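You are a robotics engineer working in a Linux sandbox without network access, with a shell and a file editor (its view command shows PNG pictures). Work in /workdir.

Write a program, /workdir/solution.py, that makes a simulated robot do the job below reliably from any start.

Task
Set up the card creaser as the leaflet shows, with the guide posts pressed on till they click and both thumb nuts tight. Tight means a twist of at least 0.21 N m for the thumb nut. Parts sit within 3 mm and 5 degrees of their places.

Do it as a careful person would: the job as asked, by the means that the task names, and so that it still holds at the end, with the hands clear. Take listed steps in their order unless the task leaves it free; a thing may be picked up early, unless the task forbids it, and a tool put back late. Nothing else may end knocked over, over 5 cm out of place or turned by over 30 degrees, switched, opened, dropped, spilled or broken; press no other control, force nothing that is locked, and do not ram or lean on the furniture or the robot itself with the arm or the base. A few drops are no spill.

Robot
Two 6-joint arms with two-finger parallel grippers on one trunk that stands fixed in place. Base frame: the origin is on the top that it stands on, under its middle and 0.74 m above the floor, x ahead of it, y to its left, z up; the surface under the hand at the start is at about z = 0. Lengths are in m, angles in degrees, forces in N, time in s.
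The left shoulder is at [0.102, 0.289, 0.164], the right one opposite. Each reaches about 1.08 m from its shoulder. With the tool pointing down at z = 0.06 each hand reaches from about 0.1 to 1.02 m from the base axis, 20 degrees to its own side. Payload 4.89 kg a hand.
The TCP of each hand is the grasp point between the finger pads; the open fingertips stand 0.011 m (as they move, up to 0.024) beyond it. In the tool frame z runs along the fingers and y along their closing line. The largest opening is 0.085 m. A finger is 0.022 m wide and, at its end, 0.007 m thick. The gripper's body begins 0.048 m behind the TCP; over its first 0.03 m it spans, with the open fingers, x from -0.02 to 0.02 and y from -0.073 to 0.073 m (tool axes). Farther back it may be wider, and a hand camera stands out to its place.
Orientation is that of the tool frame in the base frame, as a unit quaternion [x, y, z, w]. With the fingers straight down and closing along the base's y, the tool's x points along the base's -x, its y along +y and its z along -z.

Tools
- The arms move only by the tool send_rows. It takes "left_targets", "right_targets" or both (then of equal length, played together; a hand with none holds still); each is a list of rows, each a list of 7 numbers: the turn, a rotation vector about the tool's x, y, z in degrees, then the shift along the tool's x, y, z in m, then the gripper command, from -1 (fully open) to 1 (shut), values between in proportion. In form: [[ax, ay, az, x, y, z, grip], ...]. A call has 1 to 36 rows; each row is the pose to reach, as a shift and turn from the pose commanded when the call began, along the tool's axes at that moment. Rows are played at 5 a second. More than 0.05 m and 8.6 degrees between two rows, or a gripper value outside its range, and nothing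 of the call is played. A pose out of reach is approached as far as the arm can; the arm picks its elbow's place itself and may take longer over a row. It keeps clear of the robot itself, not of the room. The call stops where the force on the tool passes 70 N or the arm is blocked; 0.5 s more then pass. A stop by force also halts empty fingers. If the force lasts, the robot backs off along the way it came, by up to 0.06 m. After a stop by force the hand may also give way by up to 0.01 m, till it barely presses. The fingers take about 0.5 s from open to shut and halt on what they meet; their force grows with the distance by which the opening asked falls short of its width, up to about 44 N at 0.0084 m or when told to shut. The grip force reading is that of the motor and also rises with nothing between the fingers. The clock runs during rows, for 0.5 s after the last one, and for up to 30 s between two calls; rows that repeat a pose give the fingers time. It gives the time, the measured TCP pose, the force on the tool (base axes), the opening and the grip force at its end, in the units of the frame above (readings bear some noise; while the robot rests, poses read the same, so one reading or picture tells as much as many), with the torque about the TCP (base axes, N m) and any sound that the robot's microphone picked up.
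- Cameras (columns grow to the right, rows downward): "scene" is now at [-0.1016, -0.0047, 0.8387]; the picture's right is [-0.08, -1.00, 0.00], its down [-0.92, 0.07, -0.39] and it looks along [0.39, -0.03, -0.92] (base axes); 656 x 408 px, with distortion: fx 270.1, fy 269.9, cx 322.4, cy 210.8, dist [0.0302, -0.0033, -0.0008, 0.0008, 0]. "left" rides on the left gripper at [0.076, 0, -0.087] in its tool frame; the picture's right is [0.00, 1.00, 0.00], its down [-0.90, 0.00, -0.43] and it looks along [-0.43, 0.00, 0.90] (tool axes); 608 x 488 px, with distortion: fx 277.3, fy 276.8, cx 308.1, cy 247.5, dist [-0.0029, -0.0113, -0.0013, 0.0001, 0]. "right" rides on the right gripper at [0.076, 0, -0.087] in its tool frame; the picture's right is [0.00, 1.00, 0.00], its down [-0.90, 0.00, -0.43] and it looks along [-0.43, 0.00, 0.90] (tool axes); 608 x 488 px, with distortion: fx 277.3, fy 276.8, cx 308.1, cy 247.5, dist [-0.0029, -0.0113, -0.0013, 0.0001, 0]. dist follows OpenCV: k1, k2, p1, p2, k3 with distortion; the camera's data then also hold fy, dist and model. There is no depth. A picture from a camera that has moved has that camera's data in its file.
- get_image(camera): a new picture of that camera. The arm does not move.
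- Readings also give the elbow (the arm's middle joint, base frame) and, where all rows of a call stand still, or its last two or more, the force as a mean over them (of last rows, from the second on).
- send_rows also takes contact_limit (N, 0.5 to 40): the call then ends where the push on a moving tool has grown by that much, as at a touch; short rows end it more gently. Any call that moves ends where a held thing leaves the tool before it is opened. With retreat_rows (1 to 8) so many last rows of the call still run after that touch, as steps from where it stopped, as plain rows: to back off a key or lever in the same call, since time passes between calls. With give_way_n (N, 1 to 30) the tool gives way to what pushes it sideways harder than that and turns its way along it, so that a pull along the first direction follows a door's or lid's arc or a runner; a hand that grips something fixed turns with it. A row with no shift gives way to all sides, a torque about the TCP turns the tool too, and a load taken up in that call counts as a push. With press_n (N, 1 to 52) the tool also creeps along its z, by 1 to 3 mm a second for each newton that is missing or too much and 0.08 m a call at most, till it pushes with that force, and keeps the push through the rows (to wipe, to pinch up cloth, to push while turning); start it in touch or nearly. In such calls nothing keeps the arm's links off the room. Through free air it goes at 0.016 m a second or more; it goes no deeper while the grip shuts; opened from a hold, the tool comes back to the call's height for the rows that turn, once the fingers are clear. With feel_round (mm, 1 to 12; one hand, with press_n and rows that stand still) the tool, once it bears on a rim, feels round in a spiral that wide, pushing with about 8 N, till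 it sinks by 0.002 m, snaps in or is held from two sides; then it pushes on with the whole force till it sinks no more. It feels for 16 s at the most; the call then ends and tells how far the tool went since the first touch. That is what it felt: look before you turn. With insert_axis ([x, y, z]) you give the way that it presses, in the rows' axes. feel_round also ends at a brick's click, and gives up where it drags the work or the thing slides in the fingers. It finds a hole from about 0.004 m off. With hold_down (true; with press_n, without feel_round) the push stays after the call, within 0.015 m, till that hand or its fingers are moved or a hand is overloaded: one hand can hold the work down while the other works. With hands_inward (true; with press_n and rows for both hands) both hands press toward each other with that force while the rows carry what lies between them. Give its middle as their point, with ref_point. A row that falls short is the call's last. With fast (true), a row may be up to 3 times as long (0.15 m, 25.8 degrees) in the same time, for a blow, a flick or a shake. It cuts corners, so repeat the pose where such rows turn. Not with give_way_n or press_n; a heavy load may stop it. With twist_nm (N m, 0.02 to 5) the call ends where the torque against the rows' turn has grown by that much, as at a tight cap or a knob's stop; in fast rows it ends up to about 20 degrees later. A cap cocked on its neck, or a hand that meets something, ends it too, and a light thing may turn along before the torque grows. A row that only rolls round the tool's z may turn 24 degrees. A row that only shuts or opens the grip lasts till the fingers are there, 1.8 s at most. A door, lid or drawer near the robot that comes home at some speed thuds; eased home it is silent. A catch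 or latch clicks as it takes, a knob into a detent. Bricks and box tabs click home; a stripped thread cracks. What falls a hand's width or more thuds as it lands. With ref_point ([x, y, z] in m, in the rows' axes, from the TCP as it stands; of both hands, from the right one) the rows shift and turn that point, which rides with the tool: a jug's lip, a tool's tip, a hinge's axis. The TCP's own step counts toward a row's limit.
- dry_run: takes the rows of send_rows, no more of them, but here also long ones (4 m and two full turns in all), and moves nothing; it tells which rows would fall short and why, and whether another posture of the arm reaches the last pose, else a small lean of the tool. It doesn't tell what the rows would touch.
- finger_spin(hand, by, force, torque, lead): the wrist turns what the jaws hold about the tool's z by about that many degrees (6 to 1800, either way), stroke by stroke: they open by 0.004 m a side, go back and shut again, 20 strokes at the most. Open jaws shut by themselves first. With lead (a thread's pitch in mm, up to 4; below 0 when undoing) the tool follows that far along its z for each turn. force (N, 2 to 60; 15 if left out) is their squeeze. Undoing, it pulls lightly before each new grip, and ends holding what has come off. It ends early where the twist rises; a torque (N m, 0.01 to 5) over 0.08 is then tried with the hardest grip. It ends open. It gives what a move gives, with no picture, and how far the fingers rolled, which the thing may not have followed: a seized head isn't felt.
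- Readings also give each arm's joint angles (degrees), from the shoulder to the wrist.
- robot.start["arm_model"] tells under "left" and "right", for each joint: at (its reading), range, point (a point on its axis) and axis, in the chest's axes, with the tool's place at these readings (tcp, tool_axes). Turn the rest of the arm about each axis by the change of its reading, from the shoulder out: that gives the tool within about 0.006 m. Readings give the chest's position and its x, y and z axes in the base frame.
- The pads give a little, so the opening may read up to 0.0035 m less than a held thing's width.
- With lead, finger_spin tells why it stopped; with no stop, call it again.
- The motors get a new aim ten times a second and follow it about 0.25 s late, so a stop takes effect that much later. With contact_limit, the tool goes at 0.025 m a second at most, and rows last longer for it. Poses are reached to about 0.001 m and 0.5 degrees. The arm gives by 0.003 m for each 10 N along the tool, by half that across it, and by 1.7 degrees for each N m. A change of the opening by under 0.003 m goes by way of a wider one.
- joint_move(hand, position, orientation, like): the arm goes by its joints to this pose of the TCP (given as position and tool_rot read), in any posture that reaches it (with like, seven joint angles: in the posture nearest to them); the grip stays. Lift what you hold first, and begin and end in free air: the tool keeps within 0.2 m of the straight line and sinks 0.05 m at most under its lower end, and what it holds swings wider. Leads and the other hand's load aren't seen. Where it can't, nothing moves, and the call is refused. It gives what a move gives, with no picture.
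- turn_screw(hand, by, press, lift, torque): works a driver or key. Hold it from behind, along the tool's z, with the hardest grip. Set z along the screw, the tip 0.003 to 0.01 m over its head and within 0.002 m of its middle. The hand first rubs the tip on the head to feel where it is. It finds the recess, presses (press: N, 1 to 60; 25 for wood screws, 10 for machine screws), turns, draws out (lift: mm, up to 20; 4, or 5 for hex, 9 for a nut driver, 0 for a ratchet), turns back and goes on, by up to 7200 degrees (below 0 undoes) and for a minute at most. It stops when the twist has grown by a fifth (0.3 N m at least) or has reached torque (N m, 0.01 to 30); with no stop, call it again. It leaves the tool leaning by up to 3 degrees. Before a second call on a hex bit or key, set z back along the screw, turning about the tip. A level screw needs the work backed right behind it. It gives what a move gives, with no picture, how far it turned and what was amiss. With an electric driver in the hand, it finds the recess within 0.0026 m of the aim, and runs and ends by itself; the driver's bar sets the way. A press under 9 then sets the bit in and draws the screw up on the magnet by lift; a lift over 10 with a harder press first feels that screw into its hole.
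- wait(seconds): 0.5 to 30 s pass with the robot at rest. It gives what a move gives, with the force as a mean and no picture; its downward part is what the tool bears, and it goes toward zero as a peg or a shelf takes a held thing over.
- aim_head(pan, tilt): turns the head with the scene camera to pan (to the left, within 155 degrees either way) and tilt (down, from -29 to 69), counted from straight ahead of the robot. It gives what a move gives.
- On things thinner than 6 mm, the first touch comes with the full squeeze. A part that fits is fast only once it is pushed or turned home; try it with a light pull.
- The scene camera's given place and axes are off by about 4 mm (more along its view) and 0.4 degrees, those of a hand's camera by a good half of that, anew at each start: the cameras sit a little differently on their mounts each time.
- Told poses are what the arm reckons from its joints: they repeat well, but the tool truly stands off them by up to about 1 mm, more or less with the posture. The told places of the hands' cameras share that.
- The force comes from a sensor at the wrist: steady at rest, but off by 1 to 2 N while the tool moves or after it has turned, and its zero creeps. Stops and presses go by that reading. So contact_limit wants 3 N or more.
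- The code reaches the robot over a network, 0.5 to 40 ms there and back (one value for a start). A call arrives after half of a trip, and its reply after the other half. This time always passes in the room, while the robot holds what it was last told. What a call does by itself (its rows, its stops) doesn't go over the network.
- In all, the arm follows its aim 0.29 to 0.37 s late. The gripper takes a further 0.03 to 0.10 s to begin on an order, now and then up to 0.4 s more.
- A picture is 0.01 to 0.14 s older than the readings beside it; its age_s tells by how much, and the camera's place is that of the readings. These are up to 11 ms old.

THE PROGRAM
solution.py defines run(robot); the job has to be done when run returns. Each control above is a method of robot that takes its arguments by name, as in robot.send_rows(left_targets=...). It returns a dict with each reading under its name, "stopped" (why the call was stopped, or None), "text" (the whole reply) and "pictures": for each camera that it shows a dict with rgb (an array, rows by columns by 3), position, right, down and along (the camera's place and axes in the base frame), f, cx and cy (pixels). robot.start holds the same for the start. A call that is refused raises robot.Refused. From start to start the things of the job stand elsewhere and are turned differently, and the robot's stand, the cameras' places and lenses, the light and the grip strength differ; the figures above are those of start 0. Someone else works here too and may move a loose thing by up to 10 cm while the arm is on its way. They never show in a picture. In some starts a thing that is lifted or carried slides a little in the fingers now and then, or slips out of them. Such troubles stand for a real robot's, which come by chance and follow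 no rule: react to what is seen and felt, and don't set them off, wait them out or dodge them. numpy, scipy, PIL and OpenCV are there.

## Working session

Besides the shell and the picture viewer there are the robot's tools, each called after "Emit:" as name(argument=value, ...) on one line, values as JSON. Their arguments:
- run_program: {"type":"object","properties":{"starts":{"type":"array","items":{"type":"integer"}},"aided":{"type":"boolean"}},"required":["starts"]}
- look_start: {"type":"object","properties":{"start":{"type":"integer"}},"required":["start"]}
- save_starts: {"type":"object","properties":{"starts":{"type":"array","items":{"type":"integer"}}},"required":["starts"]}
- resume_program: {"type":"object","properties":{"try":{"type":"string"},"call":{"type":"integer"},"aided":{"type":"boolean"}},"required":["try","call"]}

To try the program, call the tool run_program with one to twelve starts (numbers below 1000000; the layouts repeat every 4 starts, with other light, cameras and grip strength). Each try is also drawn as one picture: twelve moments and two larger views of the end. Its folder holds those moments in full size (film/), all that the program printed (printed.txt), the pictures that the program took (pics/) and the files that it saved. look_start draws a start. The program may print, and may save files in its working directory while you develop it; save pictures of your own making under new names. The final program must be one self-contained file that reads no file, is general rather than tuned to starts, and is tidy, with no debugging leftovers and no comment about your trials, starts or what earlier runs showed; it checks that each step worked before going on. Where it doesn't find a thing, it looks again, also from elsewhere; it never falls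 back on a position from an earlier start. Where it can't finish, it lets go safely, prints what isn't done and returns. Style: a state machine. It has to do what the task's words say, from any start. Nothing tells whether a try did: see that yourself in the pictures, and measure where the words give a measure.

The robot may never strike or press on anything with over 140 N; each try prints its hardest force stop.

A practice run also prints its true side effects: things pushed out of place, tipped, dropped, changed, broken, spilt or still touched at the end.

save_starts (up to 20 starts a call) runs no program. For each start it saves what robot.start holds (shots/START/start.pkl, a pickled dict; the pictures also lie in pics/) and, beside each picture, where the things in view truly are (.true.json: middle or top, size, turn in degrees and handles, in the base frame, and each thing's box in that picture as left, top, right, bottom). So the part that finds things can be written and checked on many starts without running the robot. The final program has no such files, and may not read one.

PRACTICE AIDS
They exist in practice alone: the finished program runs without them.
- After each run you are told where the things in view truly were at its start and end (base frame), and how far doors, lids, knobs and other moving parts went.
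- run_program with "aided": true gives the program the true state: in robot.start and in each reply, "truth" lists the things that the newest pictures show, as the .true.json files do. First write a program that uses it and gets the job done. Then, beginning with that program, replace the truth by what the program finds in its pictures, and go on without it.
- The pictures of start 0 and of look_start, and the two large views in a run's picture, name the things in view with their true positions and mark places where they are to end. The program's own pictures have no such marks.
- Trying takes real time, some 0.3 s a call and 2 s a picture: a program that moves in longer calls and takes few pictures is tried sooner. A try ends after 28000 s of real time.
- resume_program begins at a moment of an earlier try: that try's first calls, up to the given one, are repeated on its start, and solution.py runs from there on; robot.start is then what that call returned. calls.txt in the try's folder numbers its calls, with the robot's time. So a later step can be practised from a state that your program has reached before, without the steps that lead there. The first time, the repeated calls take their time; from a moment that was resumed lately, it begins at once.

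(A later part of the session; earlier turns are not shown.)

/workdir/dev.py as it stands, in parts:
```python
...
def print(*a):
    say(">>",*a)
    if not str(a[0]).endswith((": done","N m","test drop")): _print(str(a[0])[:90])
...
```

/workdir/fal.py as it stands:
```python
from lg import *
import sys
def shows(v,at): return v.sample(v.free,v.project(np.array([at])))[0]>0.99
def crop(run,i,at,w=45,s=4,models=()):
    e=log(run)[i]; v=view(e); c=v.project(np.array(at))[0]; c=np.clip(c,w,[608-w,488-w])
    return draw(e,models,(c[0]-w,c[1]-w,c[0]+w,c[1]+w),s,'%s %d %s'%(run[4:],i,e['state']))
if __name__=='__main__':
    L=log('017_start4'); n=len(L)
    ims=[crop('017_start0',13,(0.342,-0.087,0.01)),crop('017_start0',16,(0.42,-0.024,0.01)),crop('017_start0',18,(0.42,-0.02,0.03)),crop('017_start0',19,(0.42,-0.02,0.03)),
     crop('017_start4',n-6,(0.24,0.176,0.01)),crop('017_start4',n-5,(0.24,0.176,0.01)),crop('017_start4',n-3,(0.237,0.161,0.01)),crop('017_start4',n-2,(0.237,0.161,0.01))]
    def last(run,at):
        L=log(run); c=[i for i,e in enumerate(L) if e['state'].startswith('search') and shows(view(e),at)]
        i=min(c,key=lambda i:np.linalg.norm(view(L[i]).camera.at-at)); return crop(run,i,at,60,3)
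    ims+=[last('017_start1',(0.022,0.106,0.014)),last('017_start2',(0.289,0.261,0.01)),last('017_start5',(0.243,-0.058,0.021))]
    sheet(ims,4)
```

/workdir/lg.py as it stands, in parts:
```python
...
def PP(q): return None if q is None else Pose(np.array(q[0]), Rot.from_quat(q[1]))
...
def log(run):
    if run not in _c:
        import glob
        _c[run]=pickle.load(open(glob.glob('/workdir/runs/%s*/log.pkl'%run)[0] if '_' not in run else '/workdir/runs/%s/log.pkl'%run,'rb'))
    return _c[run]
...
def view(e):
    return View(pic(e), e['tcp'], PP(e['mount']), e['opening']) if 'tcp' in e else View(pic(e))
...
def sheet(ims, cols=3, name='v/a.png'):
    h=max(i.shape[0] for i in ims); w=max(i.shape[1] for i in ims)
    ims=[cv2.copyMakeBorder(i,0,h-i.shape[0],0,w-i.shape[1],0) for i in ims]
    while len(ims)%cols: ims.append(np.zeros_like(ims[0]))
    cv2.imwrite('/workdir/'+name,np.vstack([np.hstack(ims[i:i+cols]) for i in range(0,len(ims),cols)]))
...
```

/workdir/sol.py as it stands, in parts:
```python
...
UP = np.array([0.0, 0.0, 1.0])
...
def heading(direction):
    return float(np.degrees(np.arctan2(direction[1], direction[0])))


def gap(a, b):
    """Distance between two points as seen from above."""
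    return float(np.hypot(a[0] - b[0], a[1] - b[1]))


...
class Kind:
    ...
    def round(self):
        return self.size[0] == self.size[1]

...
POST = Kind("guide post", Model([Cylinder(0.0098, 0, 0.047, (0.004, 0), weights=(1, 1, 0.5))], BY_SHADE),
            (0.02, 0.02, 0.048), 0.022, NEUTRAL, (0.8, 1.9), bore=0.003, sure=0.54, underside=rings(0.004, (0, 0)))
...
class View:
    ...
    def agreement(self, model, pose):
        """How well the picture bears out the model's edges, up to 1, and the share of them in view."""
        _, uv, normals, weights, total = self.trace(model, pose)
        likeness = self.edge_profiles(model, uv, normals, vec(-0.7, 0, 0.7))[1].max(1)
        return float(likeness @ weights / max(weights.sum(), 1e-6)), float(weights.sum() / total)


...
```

Emit:
run_program(starts=[0,1,2,3,6,7], aided=true)

```text
start 0: the program ran to its end; ended at 1297 s after 731 calls; force stops 0; side effects: none; picture: runs/018_start0/film.png
truly, at the start (base frame, m): red spacer middle [0.313, 0.21, 0.019], turned -97.0 degrees; ridged wheel middle [0.114, 0.239, 0.007], turned -68.0 degrees; blue spacer middle [0.338, 0.328, 0.034], turned -90.0 degrees; ridged wheel middle [0.276, 0.272, 0.007], turned -84.0 degrees; yellow spacer middle [0.361, 0.061, 0.009], turned -104.0 degrees; red spacer middle [0.084, -0.046, 0.019], turned -122.0 degrees; grooved wheel middle [0.068, -0.119, 0.007], turned -103.0 degrees; blue spacer middle [0.301, -0.308, 0.034], turned -114.0 degrees; grooved wheel middle [0.216, -0.203, 0.007], turned -121.0 degrees; yellow spacer middle [0.295, -0.111, 0.009], turned -122.0 degrees; card guide middle [0.44, 0.124, 0.023], turned -105.0 degrees; bridge bar middle [0.424, -0.14, 0.006], turned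 -115.0 degrees; guide post middle [0.199, 0.246, 0.024], turned -89.0 degrees; guide post middle [0.343, -0.232, 0.024], turned -93.0 degrees; thumb nut middle [0.12, -0.213, 0.009], turned -70.0 degrees; leaflet middle [0.646, -0.035, 0.133], turned -93.0 degrees
truly, at the end (base frame, m): red spacer middle [0.245, 0.075, 0.033], turned -103.0 degrees; ridged wheel middle [0.245, 0.075, 0.14], turned 142.0 degrees; blue spacer middle [0.245, 0.075, 0.099], turned -90.0 degrees; ridged wheel middle [0.245, 0.075, 0.058], turned 144.0 degrees; yellow spacer middle [0.245, 0.075, 0.156], turned -14.0 degrees; red spacer middle [0.245, 0.025, 0.032], turned -151.0 degrees; grooved wheel middle [0.245, 0.025, 0.14], turned -103.0 degrees; blue spacer middle [0.245, 0.025, 0.099], turned -113.0 degrees; grooved wheel middle [0.245, 0.025, 0.058], turned -126.0 degrees; yellow spacer middle [0.245, 0.025, 0.156], turned -123.0 degrees; card guide middle [0.189, 0.05, 0.037], turned -90.0 degrees; bridge bar middle [0.246, 0.05, 0.172], turned -90.0 degrees; guide post middle [0.301, 0.06, 0.038], turned 132.0 degrees; thumb nut middle [0.272, 0.141, 0.016], turned 5.0 degrees; guide post middle [0.301, 0.039, 0.038], turned 57.0 degrees; thumb nut middle [0.245, 0.075, 0.186], turned -97.0 degrees
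guide post on the black side: it slipped out of the fingers
card guide: it slipped out of the fingers
red spacer on the amber side: it slipped out of the fingers
yellow spacer on the black side: it slipped out of the fingers
thumb nut on the amber side: the right hand didn't get where it was sent: stopped in row 2
thumb nut on the amber side: it slipped out of the fingers
thumb nut on the amber side: no hand can get at it
thumb nut on the black side: no hand can get at it
thumb nut on the black side: no hand can get at it
thumb nut on the black side: no hand can get at it
thumb nut on the black side: no hand can get at it
thumb nut on the black side: no hand can get at it
not done: thumb nut on the black side

start 1: the program ran to its end; ended at 1303 s after 738 calls; force stops 1, the hardest at 70 N; side effects: none; picture: runs/018_start1/film.png
truly, at the start (base frame, m): red spacer middle [0.068, 0.1, 0.019], turned -100.0 degrees; ridged wheel middle [0.104, 0.166, 0.007], turned -80.0 degrees; blue spacer middle [0.381, 0.35, 0.034], turned -64.0 degrees; ridged wheel middle [0.27, 0.277, 0.007], turned -93.0 degrees; yellow spacer middle [0.184, 0.181, 0.009], turned -125.0 degrees; red spacer middle [0.089, -0.028, 0.019], turned -100.0 degrees; grooved wheel middle [0.084, -0.103, 0.007], turned -63.0 degrees; blue spacer middle [0.258, -0.3, 0.034], turned -89.0 degrees; grooved wheel middle [0.352, -0.162, 0.007], turned -90.0 degrees; yellow spacer middle [0.214, -0.148, 0.009], turned -117.0 degrees; card guide middle [0.416, 0.189, 0.023], turned -69.0 degrees; bridge bar middle [0.363, -0.021, 0.006], turned -114.0 degrees; guide post middle [0.321, 0.373, 0.024], turned -60.0 degrees; guide post middle [0.265, -0.199, 0.024],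 turned -129.0 degrees; thumb nut middle [0.17, -0.295, 0.009], turned -69.0 degrees; leaflet middle [0.599, 0.123, 0.133], turned -77.0 degrees
truly, at the end (base frame, m): red spacer middle [0.245, 0.075, 0.033], turned -108.0 degrees; ridged wheel middle [0.245, 0.075, 0.14], turned -170.0 degrees; blue spacer middle [0.245, 0.075, 0.099], turned -66.0 degrees; ridged wheel middle [0.245, 0.075, 0.058], turned 133.0 degrees; yellow spacer middle [0.245, 0.075, 0.156], turned -125.0 degrees; grooved wheel middle [0.245, 0.025, 0.058], turned -65.0 degrees; blue spacer middle [0.245, 0.025, 0.099], turned 94.0 degrees; grooved wheel middle [0.245, 0.024, 0.14], turned -90.0 degrees; yellow spacer middle [0.245, 0.025, 0.156], turned -117.0 degrees; card guide middle [0.189, 0.05, 0.037], turned -90.0 degrees; bridge bar middle [0.245, 0.05, 0.172], turned -90.0 degrees; guide post middle [0.301, 0.061, 0.038], turned -82.0 degrees; thumb nut middle [0.245, 0.075, 0.186], turned 67.0 degrees; guide post middle [0.301, 0.039, 0.038], turned 35.0 degrees; thumb nut middle [0.245, 0.025, 0.194], turned 129.0 degrees; leaflet middle [0.599, 0.123, 0.133], turned -77.0 degrees
guide post on the black side: it slipped out of the fingers
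guide post on the amber side: it slipped out of the fingers
blue spacer on the black side: it slipped out of the fingers
thumb nut on the black side: it slipped out of the fingers
thumb nut on the black side: the left hand didn't get where it was sent: stopped in row 1 
thumb nut on the black side: the left hand didn't get where it was sent: stopped in row 4 
thumb nut on the black side: it slipped out of the fingers
thumb nut on the black side: no hand can get at it
thumb nut on the black side: no hand can get at it
thumb nut on the black side: no hand can get at it
thumb nut on the black side: no hand can get at it
thumb nut on the black side: no hand can get at it
not done: thumb nut on the black side

start 2: the program ran to its end; ended at 279 s after 159 calls; force stops 0; side effects: none; picture: runs/018_start2/film.png
truly, at the start (base frame, m): red spacer middle [0.085, 0.085, 0.019], turned -66.0 degrees; ridged wheel middle [0.176, 0.276, 0.007], turned -90.0 degrees; blue spacer middle [0.37, 0.298, 0.034], turned -90.0 degrees; ridged wheel middle [0.264, 0.291, 0.007], turned -92.0 degrees; yellow spacer middle [0.324, 0.198, 0.009], turned -91.0 degrees; red spacer middle [0.065, -0.058, 0.019], turned -115.0 degrees; grooved wheel middle [0.099, -0.135, 0.007], turned -116.0 degrees; blue spacer middle [0.362, -0.195, 0.034], turned -70.0 degrees; grooved wheel middle [0.32, -0.12, 0.007], turned -102.0 degrees; yellow spacer middle [0.239, -0.096, 0.009], turned -88.0 degrees; card guide middle [0.405, 0.119, 0.023], turned -71.0 degrees; bridge bar middle [0.403, -0.04, 0.006], turned -121.0 degrees; guide post middle [0.201, 0.224, 0.024], turned -78.0 degrees; guide post middle [0.294, -0.236, 0.024], turned -67.0 degrees; thumb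 nut middle [0.2, -0.24, 0.009], turned -95.0 degrees; leaflet middle [0.636, 0.163, 0.133], turned -93.0 degrees
truly, at the end (base frame, m): red spacer middle [0.085, 0.085, 0.019], turned -66.0 degrees; ridged wheel middle [0.176, 0.276, 0.007], turned -90.0 degrees; blue spacer middle [0.37, 0.298, 0.034], turned -90.0 degrees; ridged wheel middle [0.264, 0.291, 0.007], turned -92.0 degrees; yellow spacer middle [0.324, 0.198, 0.009], turned -91.0 degrees; red spacer middle [0.065, -0.058, 0.019], turned -115.0 degrees; grooved wheel middle [0.099, -0.135, 0.007], turned -116.0 degrees; blue spacer middle [0.362, -0.195, 0.034], turned -70.0 degrees; grooved wheel middle [0.32, -0.12, 0.007], turned -102.0 degrees; yellow spacer middle [0.239, -0.096, 0.009], turned -88.0 degrees; card guide middle [0.405, 0.119, 0.023], turned -71.0 degrees; bridge bar middle [0.403, -0.04, 0.006], turned -121.0 degrees; guide post middle [0.301, 0.039, 0.038], turned -104.0 degrees; thumb nut middle [0.103, 0.274, 0.009], turned -59.0 degrees; guide post middle [0.264, 0.08, 0.024], turned -9.0 degrees; thumb nut middle [0.2, -0.24, 0.009], turned -95.0 degrees
guide post on the black side: it slipped out of the fingers
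guide post on the black side: no hand can get at it
guide post on the amber side: no hand can get at it
guide post on the amber side: no hand can get at it
guide post on the amber side: no hand can get at it
guide post on the amber side: no hand can get at it
guide post on the amber side: no hand can get at it
guide post on the amber side: no hand can get at it
guide post on the amber side: no hand can get at it
not done: guide post on the amber side, card guide, red spacer on the amber side, red spac

start 3: the program ran to its end; ended at 350 s after 188 calls; force stops 0; side effects: none; picture: runs/018_start3/film.png
truly, at the start (base frame, m): red spacer middle [0.127, 0.088, 0.019], turned -67.0 degrees; ridged wheel middle [0.084, 0.188, 0.007], turned -62.0 degrees; blue spacer middle [0.353, 0.39, 0.034], turned -88.0 degrees; ridged wheel middle [0.2, 0.272, 0.007], turned -118.0 degrees; yellow spacer middle [0.27, 0.175, 0.009], turned -79.0 degrees; red spacer middle [0.116, -0.048, 0.019], turned -86.0 degrees; grooved wheel middle [0.173, -0.207, 0.007], turned -108.0 degrees; blue spacer middle [0.399, -0.277, 0.034], turned -122.0 degrees; grooved wheel middle [0.267, -0.179, 0.007], turned -61.0 degrees; yellow spacer middle [0.283, -0.1, 0.009], turned -75.0 degrees; card guide middle [0.356, 0.157, 0.023], turned -70.0 degrees; bridge bar middle [0.424, -0.034, 0.006], turned -119.0 degrees; guide post middle [0.421, 0.246, 0.024], turned -120.0 degrees; thumb nut middle [0.171, 0.345, 0.009], turned -102.0 degrees; guide post middle [0.35, -0.218, 0.024], turned -93.0 degrees; thumb nut middle [0.106, -0.203, 0.009], turned -104.0 degrees
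truly, at the end (base frame, m): red spacer middle [0.127, 0.088, 0.019], turned -67.0 degrees; ridged wheel middle [0.084, 0.188, 0.007], turned -62.0 degrees; blue spacer middle [0.353, 0.39, 0.034], turned -88.0 degrees; ridged wheel middle [0.2, 0.272, 0.007], turned -118.0 degrees; yellow spacer middle [0.27, 0.175, 0.009], turned -79.0 degrees; red spacer middle [0.116, -0.048, 0.019], turned -86.0 degrees; grooved wheel middle [0.173, -0.207, 0.007], turned -108.0 degrees; blue spacer middle [0.399, -0.277, 0.034], turned -122.0 degrees; grooved wheel middle [0.267, -0.179, 0.007], turned -61.0 degrees; yellow spacer middle [0.283, -0.1, 0.009], turned -75.0 degrees; card guide middle [0.594, 0.453, 0.028], turned -136.0 degrees; bridge bar middle [0.424, -0.034, 0.006], turned -119.0 degrees; guide post middle [0.301, 0.061, 0.038], turned -110.0 degrees; guide post middle [0.301, 0.039, 0.038], turned -113.0 degrees; thumb nut middle [0.106, -0.203, 0.009], turned -104.0 degrees
guide post on the black side: it slipped out of the fingers
card guide: it slipped out of the fingers
no card guide is to be seen
not done: card guide, red spacer on the amber side, red spacer on the black side, grooved

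start 6: the program ran to its end; ended at 400 s after 247 calls; force stops 0; side effects: none; picture: runs/018_start6/film.png
truly, at the start (base frame, m): red spacer middle [0.085, 0.085, 0.019], turned -66.0 degrees; ridged wheel middle [0.176, 0.276, 0.007], turned -90.0 degrees; blue spacer middle [0.37, 0.298, 0.034], turned -90.0 degrees; ridged wheel middle [0.264, 0.291, 0.007], turned -92.0 degrees; yellow spacer middle [0.324, 0.198, 0.009], turned -91.0 degrees; red spacer middle [0.065, -0.058, 0.019], turned -115.0 degrees; grooved wheel middle [0.099, -0.135, 0.007], turned -116.0 degrees; blue spacer middle [0.361, -0.195, 0.034], turned -70.0 degrees; grooved wheel middle [0.32, -0.12, 0.007], turned -102.0 degrees; yellow spacer middle [0.239, -0.096, 0.009], turned -88.0 degrees; card guide middle [0.405, 0.119, 0.023], turned -71.0 degrees; bridge bar middle [0.403, -0.04, 0.006], turned -121.0 degrees; guide post middle [0.201, 0.224, 0.024], turned -78.0 degrees; guide post middle [0.294, -0.236, 0.024], turned -67.0 degrees; thumb nut middle [0.2, -0.24, 0.009], turned -95.0 degrees; leaflet middle [0.636, 0.163, 0.133], turned -93.0 degrees
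truly, at the end (base frame, m): red spacer middle [0.085, 0.085, 0.019], turned -66.0 degrees; ridged wheel middle [0.176, 0.276, 0.007], turned -90.0 degrees; blue spacer middle [0.37, 0.298, 0.034], turned -90.0 degrees; ridged wheel middle [0.264, 0.291, 0.007], turned -92.0 degrees; yellow spacer middle [0.324, 0.198, 0.009], turned -91.0 degrees; red spacer middle [0.065, -0.058, 0.019], turned -115.0 degrees; grooved wheel middle [0.099, -0.135, 0.007], turned -116.0 degrees; blue spacer middle [0.361, -0.195, 0.034], turned -70.0 degrees; grooved wheel middle [0.32, -0.12, 0.007], turned -102.0 degrees; yellow spacer middle [0.239, -0.096, 0.009], turned -88.0 degrees; card guide middle [0.405, 0.119, 0.023], turned -71.0 degrees; bridge bar middle [0.403, -0.04, 0.006], turned -121.0 degrees; guide post middle [0.39, 0.219, 0.024], turned -123.0 degrees; thumb nut middle [0.103, 0.274, 0.009], turned -59.0 degrees; guide post middle [0.301, 0.039, 0.038], turned -78.0 degrees; thumb nut middle [0.2, -0.24, 0.009], turned -95.0 degrees
guide post on the amber side: it slipped out of the fingers
guide post on the amber side: there is no free spot to put it down
not done: guide post on the amber side, card guide, red spacer on the amber side, red spac

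start 7: the program ran to its end; ended at 1843 s after 969 calls; force stops 0; side effects: none; picture: runs/018_start7/film.png
truly, at the start (base frame, m): red spacer middle [0.127, 0.088, 0.019], turned -67.0 degrees; ridged wheel middle [0.084, 0.188, 0.007], turned -62.0 degrees; blue spacer middle [0.353, 0.39, 0.034], turned -88.0 degrees; ridged wheel middle [0.2, 0.272, 0.007], turned -118.0 degrees; yellow spacer middle [0.27, 0.175, 0.009], turned -79.0 degrees; red spacer middle [0.116, -0.048, 0.019], turned -86.0 degrees; grooved wheel middle [0.173, -0.207, 0.007], turned -108.0 degrees; blue spacer middle [0.399, -0.277, 0.034], turned -122.0 degrees; grooved wheel middle [0.267, -0.179, 0.007], turned -61.0 degrees; yellow spacer middle [0.283, -0.1, 0.009], turned -75.0 degrees; card guide middle [0.356, 0.157, 0.023], turned -70.0 degrees; bridge bar middle [0.424, -0.034, 0.006], turned -119.0 degrees; guide post middle [0.421, 0.246, 0.024], turned -120.0 degrees; guide post middle [0.35, -0.218, 0.024], turned -93.0 degrees; thumb nut middle [0.106, -0.203, 0.009], turned -104.0 degrees; leaflet middle [0.626, -0.049, 0.133], turned -92.0 degrees
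truly, at the end (base frame, m): ridged wheel middle [0.245, 0.076, 0.14], turned -168.0 degrees; blue spacer middle [0.245, 0.025, 0.099], turned 162.0 degrees; ridged wheel middle [0.245, 0.075, 0.058], turned 80.0 degrees; yellow spacer middle [0.245, 0.076, 0.156], turned -72.0 degrees; red spacer middle [0.245, 0.025, 0.032], turned -112.0 degrees; grooved wheel middle [0.245, 0.025, 0.058], turned 11.0 degrees; blue spacer middle [0.245, 0.075, 0.099], turned -122.0 degrees; grooved wheel middle [0.245, 0.025, 0.14], turned -60.0 degrees; yellow spacer middle [0.245, 0.024, 0.156], turned -76.0 degrees; card guide middle [0.189, 0.05, 0.037], turned -90.0 degrees; bridge bar middle [0.245, 0.051, 0.172], turned -90.0 degrees; thumb nut middle [0.245, 0.075, 0.186], turned -127.0 degrees; thumb nut middle [0.245, 0.025, 0.186], turned -5.0 degrees
guide post on the amber side: it slipped out of the fingers
card guide: it slipped out of the fingers
blue spacer on the amber side: it slipped out of the fingers
blue spacer on the amber side: the left hand didn't get where it was sent: stopped in row 
blue spacer on the amber side: it slipped out of the fingers
yellow spacer on the black side: it slipped out of the fingers
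the card creaser is set up
```

```bash
cd /workdir; cat > after.sh <<'E'
#!/bin/bash
# after.sh run pattern n
sed -n "/$2/,\$p" runs/$1/log.txt | uniq | grep -v "dry:\|true slide\|== choose" | sed 's/; the commanded pose.*//; s/ (\(right\|left\) hand)//; s/on the [a-z]* side//' | cut -c1-${W:-200} | head -${3:-40}
E
chmod +x after.sh; ./after.sh 018_start1 "DROPPED thumb" 42; echo; ./after.sh 018_start0 "== carry thumb" 14
```

```text
>> DROPPED thumb nut  [0.2459 0.0246 0.2373]
>> thumb nut : test drop
== lost thumb nut  2
>> thumb nut : it slipped out of the fingers
  #526 973.6 l 3  [0.2459, 0.0246, 0.2373] yaw 90.0 tilt 0.2 F [0.01, 0.13, 0.01] Tz 0.01 w 0.0381 
== feel_for_it thumb nut  2
  #527 975.3 l 5 {'contact_limit': 5} [0.2456, 0.0253, 0.2149] yaw 90.0 tilt 0.2 F [0.4, 0.0, -0.1] Tz 0.01 w 0.0381 
  #528 976.8 l 3  [0.2452, 0.0253, 0.2147] yaw 90.0 tilt 0.4 F [0.06, -0.38, 0.02] Tz -0.03 w 0.0296 
== carry thumb nut  3
  #530 977.8 l 1  [0.2453, 0.0258, 0.22] yaw 89.7 tilt 0.3 F [0.0, -0.2, -1.5] Tz -0.14 w 0.0296 ['stopped in row 1: the force on the tool passed its limit at 70 N (the readings are from after the sto
>> thumb nut : the left hand didn't get where it was sent: stopped in row 1: the force on the tool passed its limit at 70 N (the readings are from after the stop)
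== set_down thumb nut  4
  #532 979.0 l 10  [0.245, 0.0089, 0.2452] yaw 89.8 tilt 0.6 F [0.7, 1.2, -0.3] Tz -0.02 w 0.0 ['stopped in row 4: the held thing left the tool
>> thumb nut : the left hand didn't get where it was sent: stopped in row 4: the held thing left the tool
== lost thumb nut  5
>> thumb nut : it slipped out of the fingers
  #533 981.1 l 3  [0.2455, 0.0136, 0.2446] yaw 89.9 tilt 0.7 F [0.44, -0.07, -0.17] Tz 0.01 w 0.0381 
== search_near thumb nut  5
  #535 982.8 l 4  [0.2447, 0.0694, 0.2495] yaw 89.8 tilt 0.4 F [0.4, -0.3, -0.2] Tz -0.02 w 0.0851 
  #537 pic 81
  #539 992.2 l 33  [0.2018, -0.0053, 0.2493] yaw -149.7 tilt 0.2 F [1.9, -5.3, 4.7] Tz 0.1 w 0.0851 
  #541 pic 82
  #543 998.4 l 17  [0.2889, -0.006, 0.2499] yaw -30.2 tilt 0.2 F [0.9, -3.1, 2.5] Tz 0.07 w 0.0851 
  #545 pic 83
== search_table thumb nut  5
  #547 1003.7 l 13  [0.4248, 0.4106, 0.3792] yaw 20.1 tilt 0.3 F [0.7, -2.0, 1.5] Tz 0.02 w 0.0851 
  #548 1008.2 r 19  [0.4246, -0.4106, 0.3801] yaw -20.3 tilt 0.3 F [1.0, 1.4, -1.4] Tz 0.02 w 0.0851 
  #550 1010.9 r 10  [0.3822, -0.0818, 0.2498] yaw -44.3 tilt 0.3 F [0.8, 1.0, -1.1] Tz -0.01 w 0.0851 
  #552 pic 84
  #554 1014.9 r 6  [0.3651, -0.2427, 0.2495] yaw -67.8 tilt 0.3 F [0.1, 0.8, -0.8] Tz -0.01 w 0.0851 
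  #556 pic 85
  #558 1019.2 r 8  [0.1623, -0.0972, 0.2495] yaw -86.3 tilt 0.2 F [-0.1, -0.3, -0.3] Tz 0.0 w 0.0851 
  #560 pic 86
    map thumb nut [ 0.2959 -0.0331  0.029 ] -90 90 0.61 0.34
    map thumb nut [0.1639 0.0518 0.029 ] 0 90 0.59 0.32
    map thumb nut [ 0.1861 -0.0337  0.029 ] -90 90 0.59 0.31
    plate right [0.2448 0.0501 0.    ] -0.01 [-0.0001 -0.0016 -0.0011]
    plate left [0.245  0.0509 0.    ] 0.12 [-0.0012  0.0009 -0.0003]
== approach thumb nut  6
  part [ 0.2959 -0.0331  0.029 ] tilt 90 0.61
  #562 1028.5 r 32  [0.2964, -0.0501, 0.1146] yaw 90.9 tilt 44.8 F [4.0, 1.4, -3.9] Tz 0.38 w 0.0461 
== aim thumb nut  6

== carry thumb nut  1
  #546 837.3 r 33  [0.234, 0.1224, 0.2466] yaw -50.9 tilt 0.4 F [1.0, -5.7, 0.4] Tz -0.03 w 0.0 ['heard: thud', 'stopped in row 29: the held thing left the tool
>> thumb nut : the right hand didn't get where it was sent: stopped in row 29: the held thing left the tool
== lost thumb nut  2
>> thumb nut : it slipped out of the fingers
  #547 838.9 r 3  [0.2342, 0.1237, 0.2464] yaw -50.9 tilt 0.4 F [1.14, -5.92, 0.54] Tz -0.03 w 0.0379 
== search_near thumb nut  2
  #549 840.8 r 4  [0.2435, 0.1893, 0.2494] yaw -50.9 tilt 0.3 F [1.1, -6.0, 0.1] Tz -0.03 w 0.0852 
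  #551 pic 84
== approach thumb nut  3
  part [0.2743 0.1334 0.0085] tilt 0 0.75
>> thumb nut : no hand can get at it
== approach thumb nut  5
  part [ 0.121  -0.2131  0.0085] tilt 0 0.92
```

```bash
cd /workdir && ./after.sh 018_start3 "DROPPED card" 6; echo; ./after.sh 018_start2 "DROPPED" 12; echo;  ./after.sh 018_start6 "DROPPED" 200 | grep  "== [sac]\|part\|>>" | tr '\n' ';' | cut -c1-1500; echo; grep -c . runs/018_start6/log.txt; tail -30 runs/018_start6/log.txt | uniq | cut -c1-170 | tail -12
```

```text
>> DROPPED card guide [0.3223 0.1356 0.2651]
>> card guide: test drop
== lost card guide 2
>> card guide: it slipped out of the fingers
  #132 213.1 l 3  [0.3222, 0.1356, 0.2651] yaw -73.9 tilt 0.2 F [0.39, -0.1, -0.74] Tz -0.01 w 0.032 
== search_near card guide 2

>> DROPPED guide post  [0.3006 0.0397 0.1214]
>> guide post : test drop
== lost guide post  2
>> guide post : it slipped out of the fingers
  #63 118.0 r 3  [0.3006, 0.0397, 0.1214] yaw 79.4 tilt 0.2 F [1.09, -0.18, 0.22] Tz 0.01 w 0.028 
== feel_for_it guide post  2
  #64 120.8 r 11 {'contact_limit': 5} [0.3004, 0.0396, 0.0691] yaw 79.4 tilt 0.2 F [-0.2, 0.3, 0.1] Tz 0.01 w 0.028 
  #65 122.3 r 3  [0.3003, 0.0397, 0.0691] yaw 79.4 tilt 0.4 F [-0.22, -0.07, 0.45] Tz 0.01 w 0.0 
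  #66 123.7 r 3  [0.3004, 0.0397, 0.0691] yaw 79.4 tilt 0.4 F [-0.05, -0.16, 0.53] Tz 0.02 w 0.028 
== search_near guide post  2
  #67 125.1 r 4  [0.2995, 0.0391, 0.2452] yaw 79.3 tilt 0.2 F [-0.7, -0.1, -0.3] Tz -0.02 w 0.028 
  #69 127.0 r 4  [0.3089, 0.0879, 0.2493] yaw 79.4 tilt 0.1 F [-1.0, -0.1, 0.4] Tz -0.02 w 0.0852 

>> DROPPED guide post  [0.3021 0.039  0.088 ];>> guide post : test drop;== set_down guide post  2;== approach guide post  3;  part [0.42  0.22  0.024] tilt 0 1.00;== aim guide post  3;  part [0.42  0.22  0.024] tilt 0 1.00;  part [0.4259 0.2213 0.024 ] tilt 0 0.79;== carry guide post  3;== fit_part guide post  3;== check guide post  3;>> guide post : done;== approach guide post  1;  part [0.2007 0.2235 0.024 ] tilt 0 0.66;== aim guide post  1;  part [0.2007 0.2235 0.024 ] tilt 0 0.66;  part [0.2014 0.2232 0.024 ] tilt 0 0.84;== carry guide post  1;== fit_part guide post  1;>> DROPPED guide post  [0.3015 0.0591 0.2305];>> guide post : test drop;>> guide post : it slipped out of the fingers;== search_near guide post  2;== approach guide post  3;  part [0.287  0.2002 0.024 ] tilt 0 0.66;== aim guide post  3;  part [0.287  0.2002 0.024 ] tilt 0 0.66;== approach guide post  4;  part [0.2864 0.2018 0.01  ] tilt 90 0.90;== aim guide post  4;  part [0.2864 0.2018 0.01  ] tilt 90 0.90;== approach guide post  5;  part [0.2869 0.2065 0.01  ] tilt 90 0.60;== aim guide post  5;  part [0.2869 0.2065 0.01  ] tilt 90 0.60;== approach guide post  6;  part [0.2877 0.2128 0.024 ] tilt 0 0.63;== aim guide post  6;  part [0.2877 0.2128 0.024 ] tilt 0 0.63;== approach guide post  7;  part [0.2871 0.2071 0.01  ] tilt 90 0.60;== aim guide post  7;  part [0.2871 0.2071 0.01  ] tilt 90 0.60;== approach guide post  8;  part [0.2854 0.1992 0.01  ] tilt 90 0.57;== aim guide post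  8;  part [0.2854 0.1992 

340
  dry: left hand would fall short: (row 16: the arm would meet the robot's body; short by 0.006 m and 0.0 degrees; no clear posture reach
  dry: left hand would fall short: (row 15: the arm would meet the robot's body; short by 0.006 m and 0.0 degrees; no clear posture reach
>> guide post on the amber side: there is no free spot to put it down
== give_up guide post on the amber side 11
      true slide [-1.  -0.5  0.4] 180
  #243 392.0 l 2  [0.3736, 0.2151, 0.1147] yaw 15.2 tilt 45.1 F [0.0, -0.2, -0.7] Tz 0.0 w 0.0196 
      true slide [-0.2 -0.2  0.3] 180
  #244 395.8 l 16 {'contact_limit': 5} [0.3743, 0.215, 0.0382] yaw 15.0 tilt 45.2 F [-0.1, 0.4, 0.3] Tz -0.03 w 0.0196 
  #245 397.2 l 3  [0.3743, 0.2151, 0.0381] yaw 15.2 tilt 45.1 F [-0.23, 0.12, 0.37] Tz 0.0 w 0.0276 
== finish guide post on the amber side 11
>> not done: guide post on the amber side, card guide, red spacer on the amber side, red spacer on the black side, grooved wheel on the black side, ridged wheel on the am
  #247 400.4 l 13  [0.4252, 0.4099, 0.3804] yaw 20.0 tilt 0.3 F [-3.2, -0.5, 0.0] Tz 0.02 w 0.0276 
```

```bash
cd /workdir && cat > t4.py <<'E'
from fal import *
L=log('018_start6'); ims=[]
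for i,e in enumerate(L):
    if i>17 and e['state'] in('aim','pick') and 'amber' in e['step']:
        p=PP(e['part']); t=min([t for t in e['truth'] if t['name']==POST.name],key=lambda t:gap(t['centre'],p.at))
        v=view(e); print(i,e['state'],t['centre'],t['tilt'],'lean %.0f'%(180-v.tool.tilt),p(POST.middle),'%.0f'%heading(p.rot.apply(UP)),np.round(v.agreement(POST.model,p),2))
        if t['tilt']>10: ims.append(crop('018_start6',i,t['centre'],60,3,[(POST.model,p,(0,0,255))]))
sheet(ims[:8],4)
E
python3 t4.py; grep "dry:" runs/018_start6/log.txt | tail -100 | sed 's/[0-9]\+//g' | sort | uniq -c | sort -rn | head -4
```

```text
18 pick [0.201, 0.224, 0.024] 0 lean 0 [0.2014 0.2232 0.024 ] 0 [0.61 1.  ]
22 aim [0.286, 0.202, 0.01] 90 lean 0 [0.287  0.2002 0.024 ] 0 [-0.18  1.  ]
23 aim [0.286, 0.202, 0.01] 90 lean 0 [0.2864 0.2018 0.01  ] -99 [0.8 1. ]
24 aim [0.286, 0.202, 0.01] 90 lean 15 [0.2869 0.2065 0.01  ] -100 [0.54 1.  ]
25 aim [0.286, 0.202, 0.01] 90 lean 0 [0.2877 0.2128 0.024 ] 0 [-0.21  1.  ]
26 aim [0.286, 0.202, 0.01] 90 lean 0 [0.2871 0.2071 0.01  ] 80 [0.58 1.  ]
27 aim [0.286, 0.202, 0.01] 90 lean 0 [0.2854 0.1992 0.01  ] 80 [0.6 1. ]
28 pick [0.286, 0.202, 0.01] 90 lean 0 [0.2857 0.1999 0.01  ] 80 [0.45 1.  ]
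29 aim [0.421, 0.217, 0.01] 90 lean 45 [0.42 0.22 0.01] -99 [0.35 1.  ]
30 pick [0.421, 0.217, 0.01] 90 lean 45 [0.42   0.2157 0.01  ] -100 [0.73 1.  ]
31 aim [0.39, 0.219, 0.024] 180 lean 0 [0.39  0.22  0.024] 87 [0.88 1.  ]
32 aim [0.39, 0.219, 0.024] 180 lean 45 [0.3898 0.2191 0.024 ] -90 [0.78 1.  ]
33 pick [0.39, 0.219, 0.024] 180 lean 45 [0.3895 0.2188 0.024 ] -90 [0.81 1.  ]
     12   dry: right hand would fall short: (row : joint  at its end ( is at the shoulder); short by . m and . degrees; no clear posture
      6   dry: right hand would fall short: (row : joint  at its end ( is at the shoulder); short by . m and . degrees; no clear postur
      3   dry: left hand would fall short: (row : the arm would meet the robot's body; short by . m and . degrees; no clear posture reach
```

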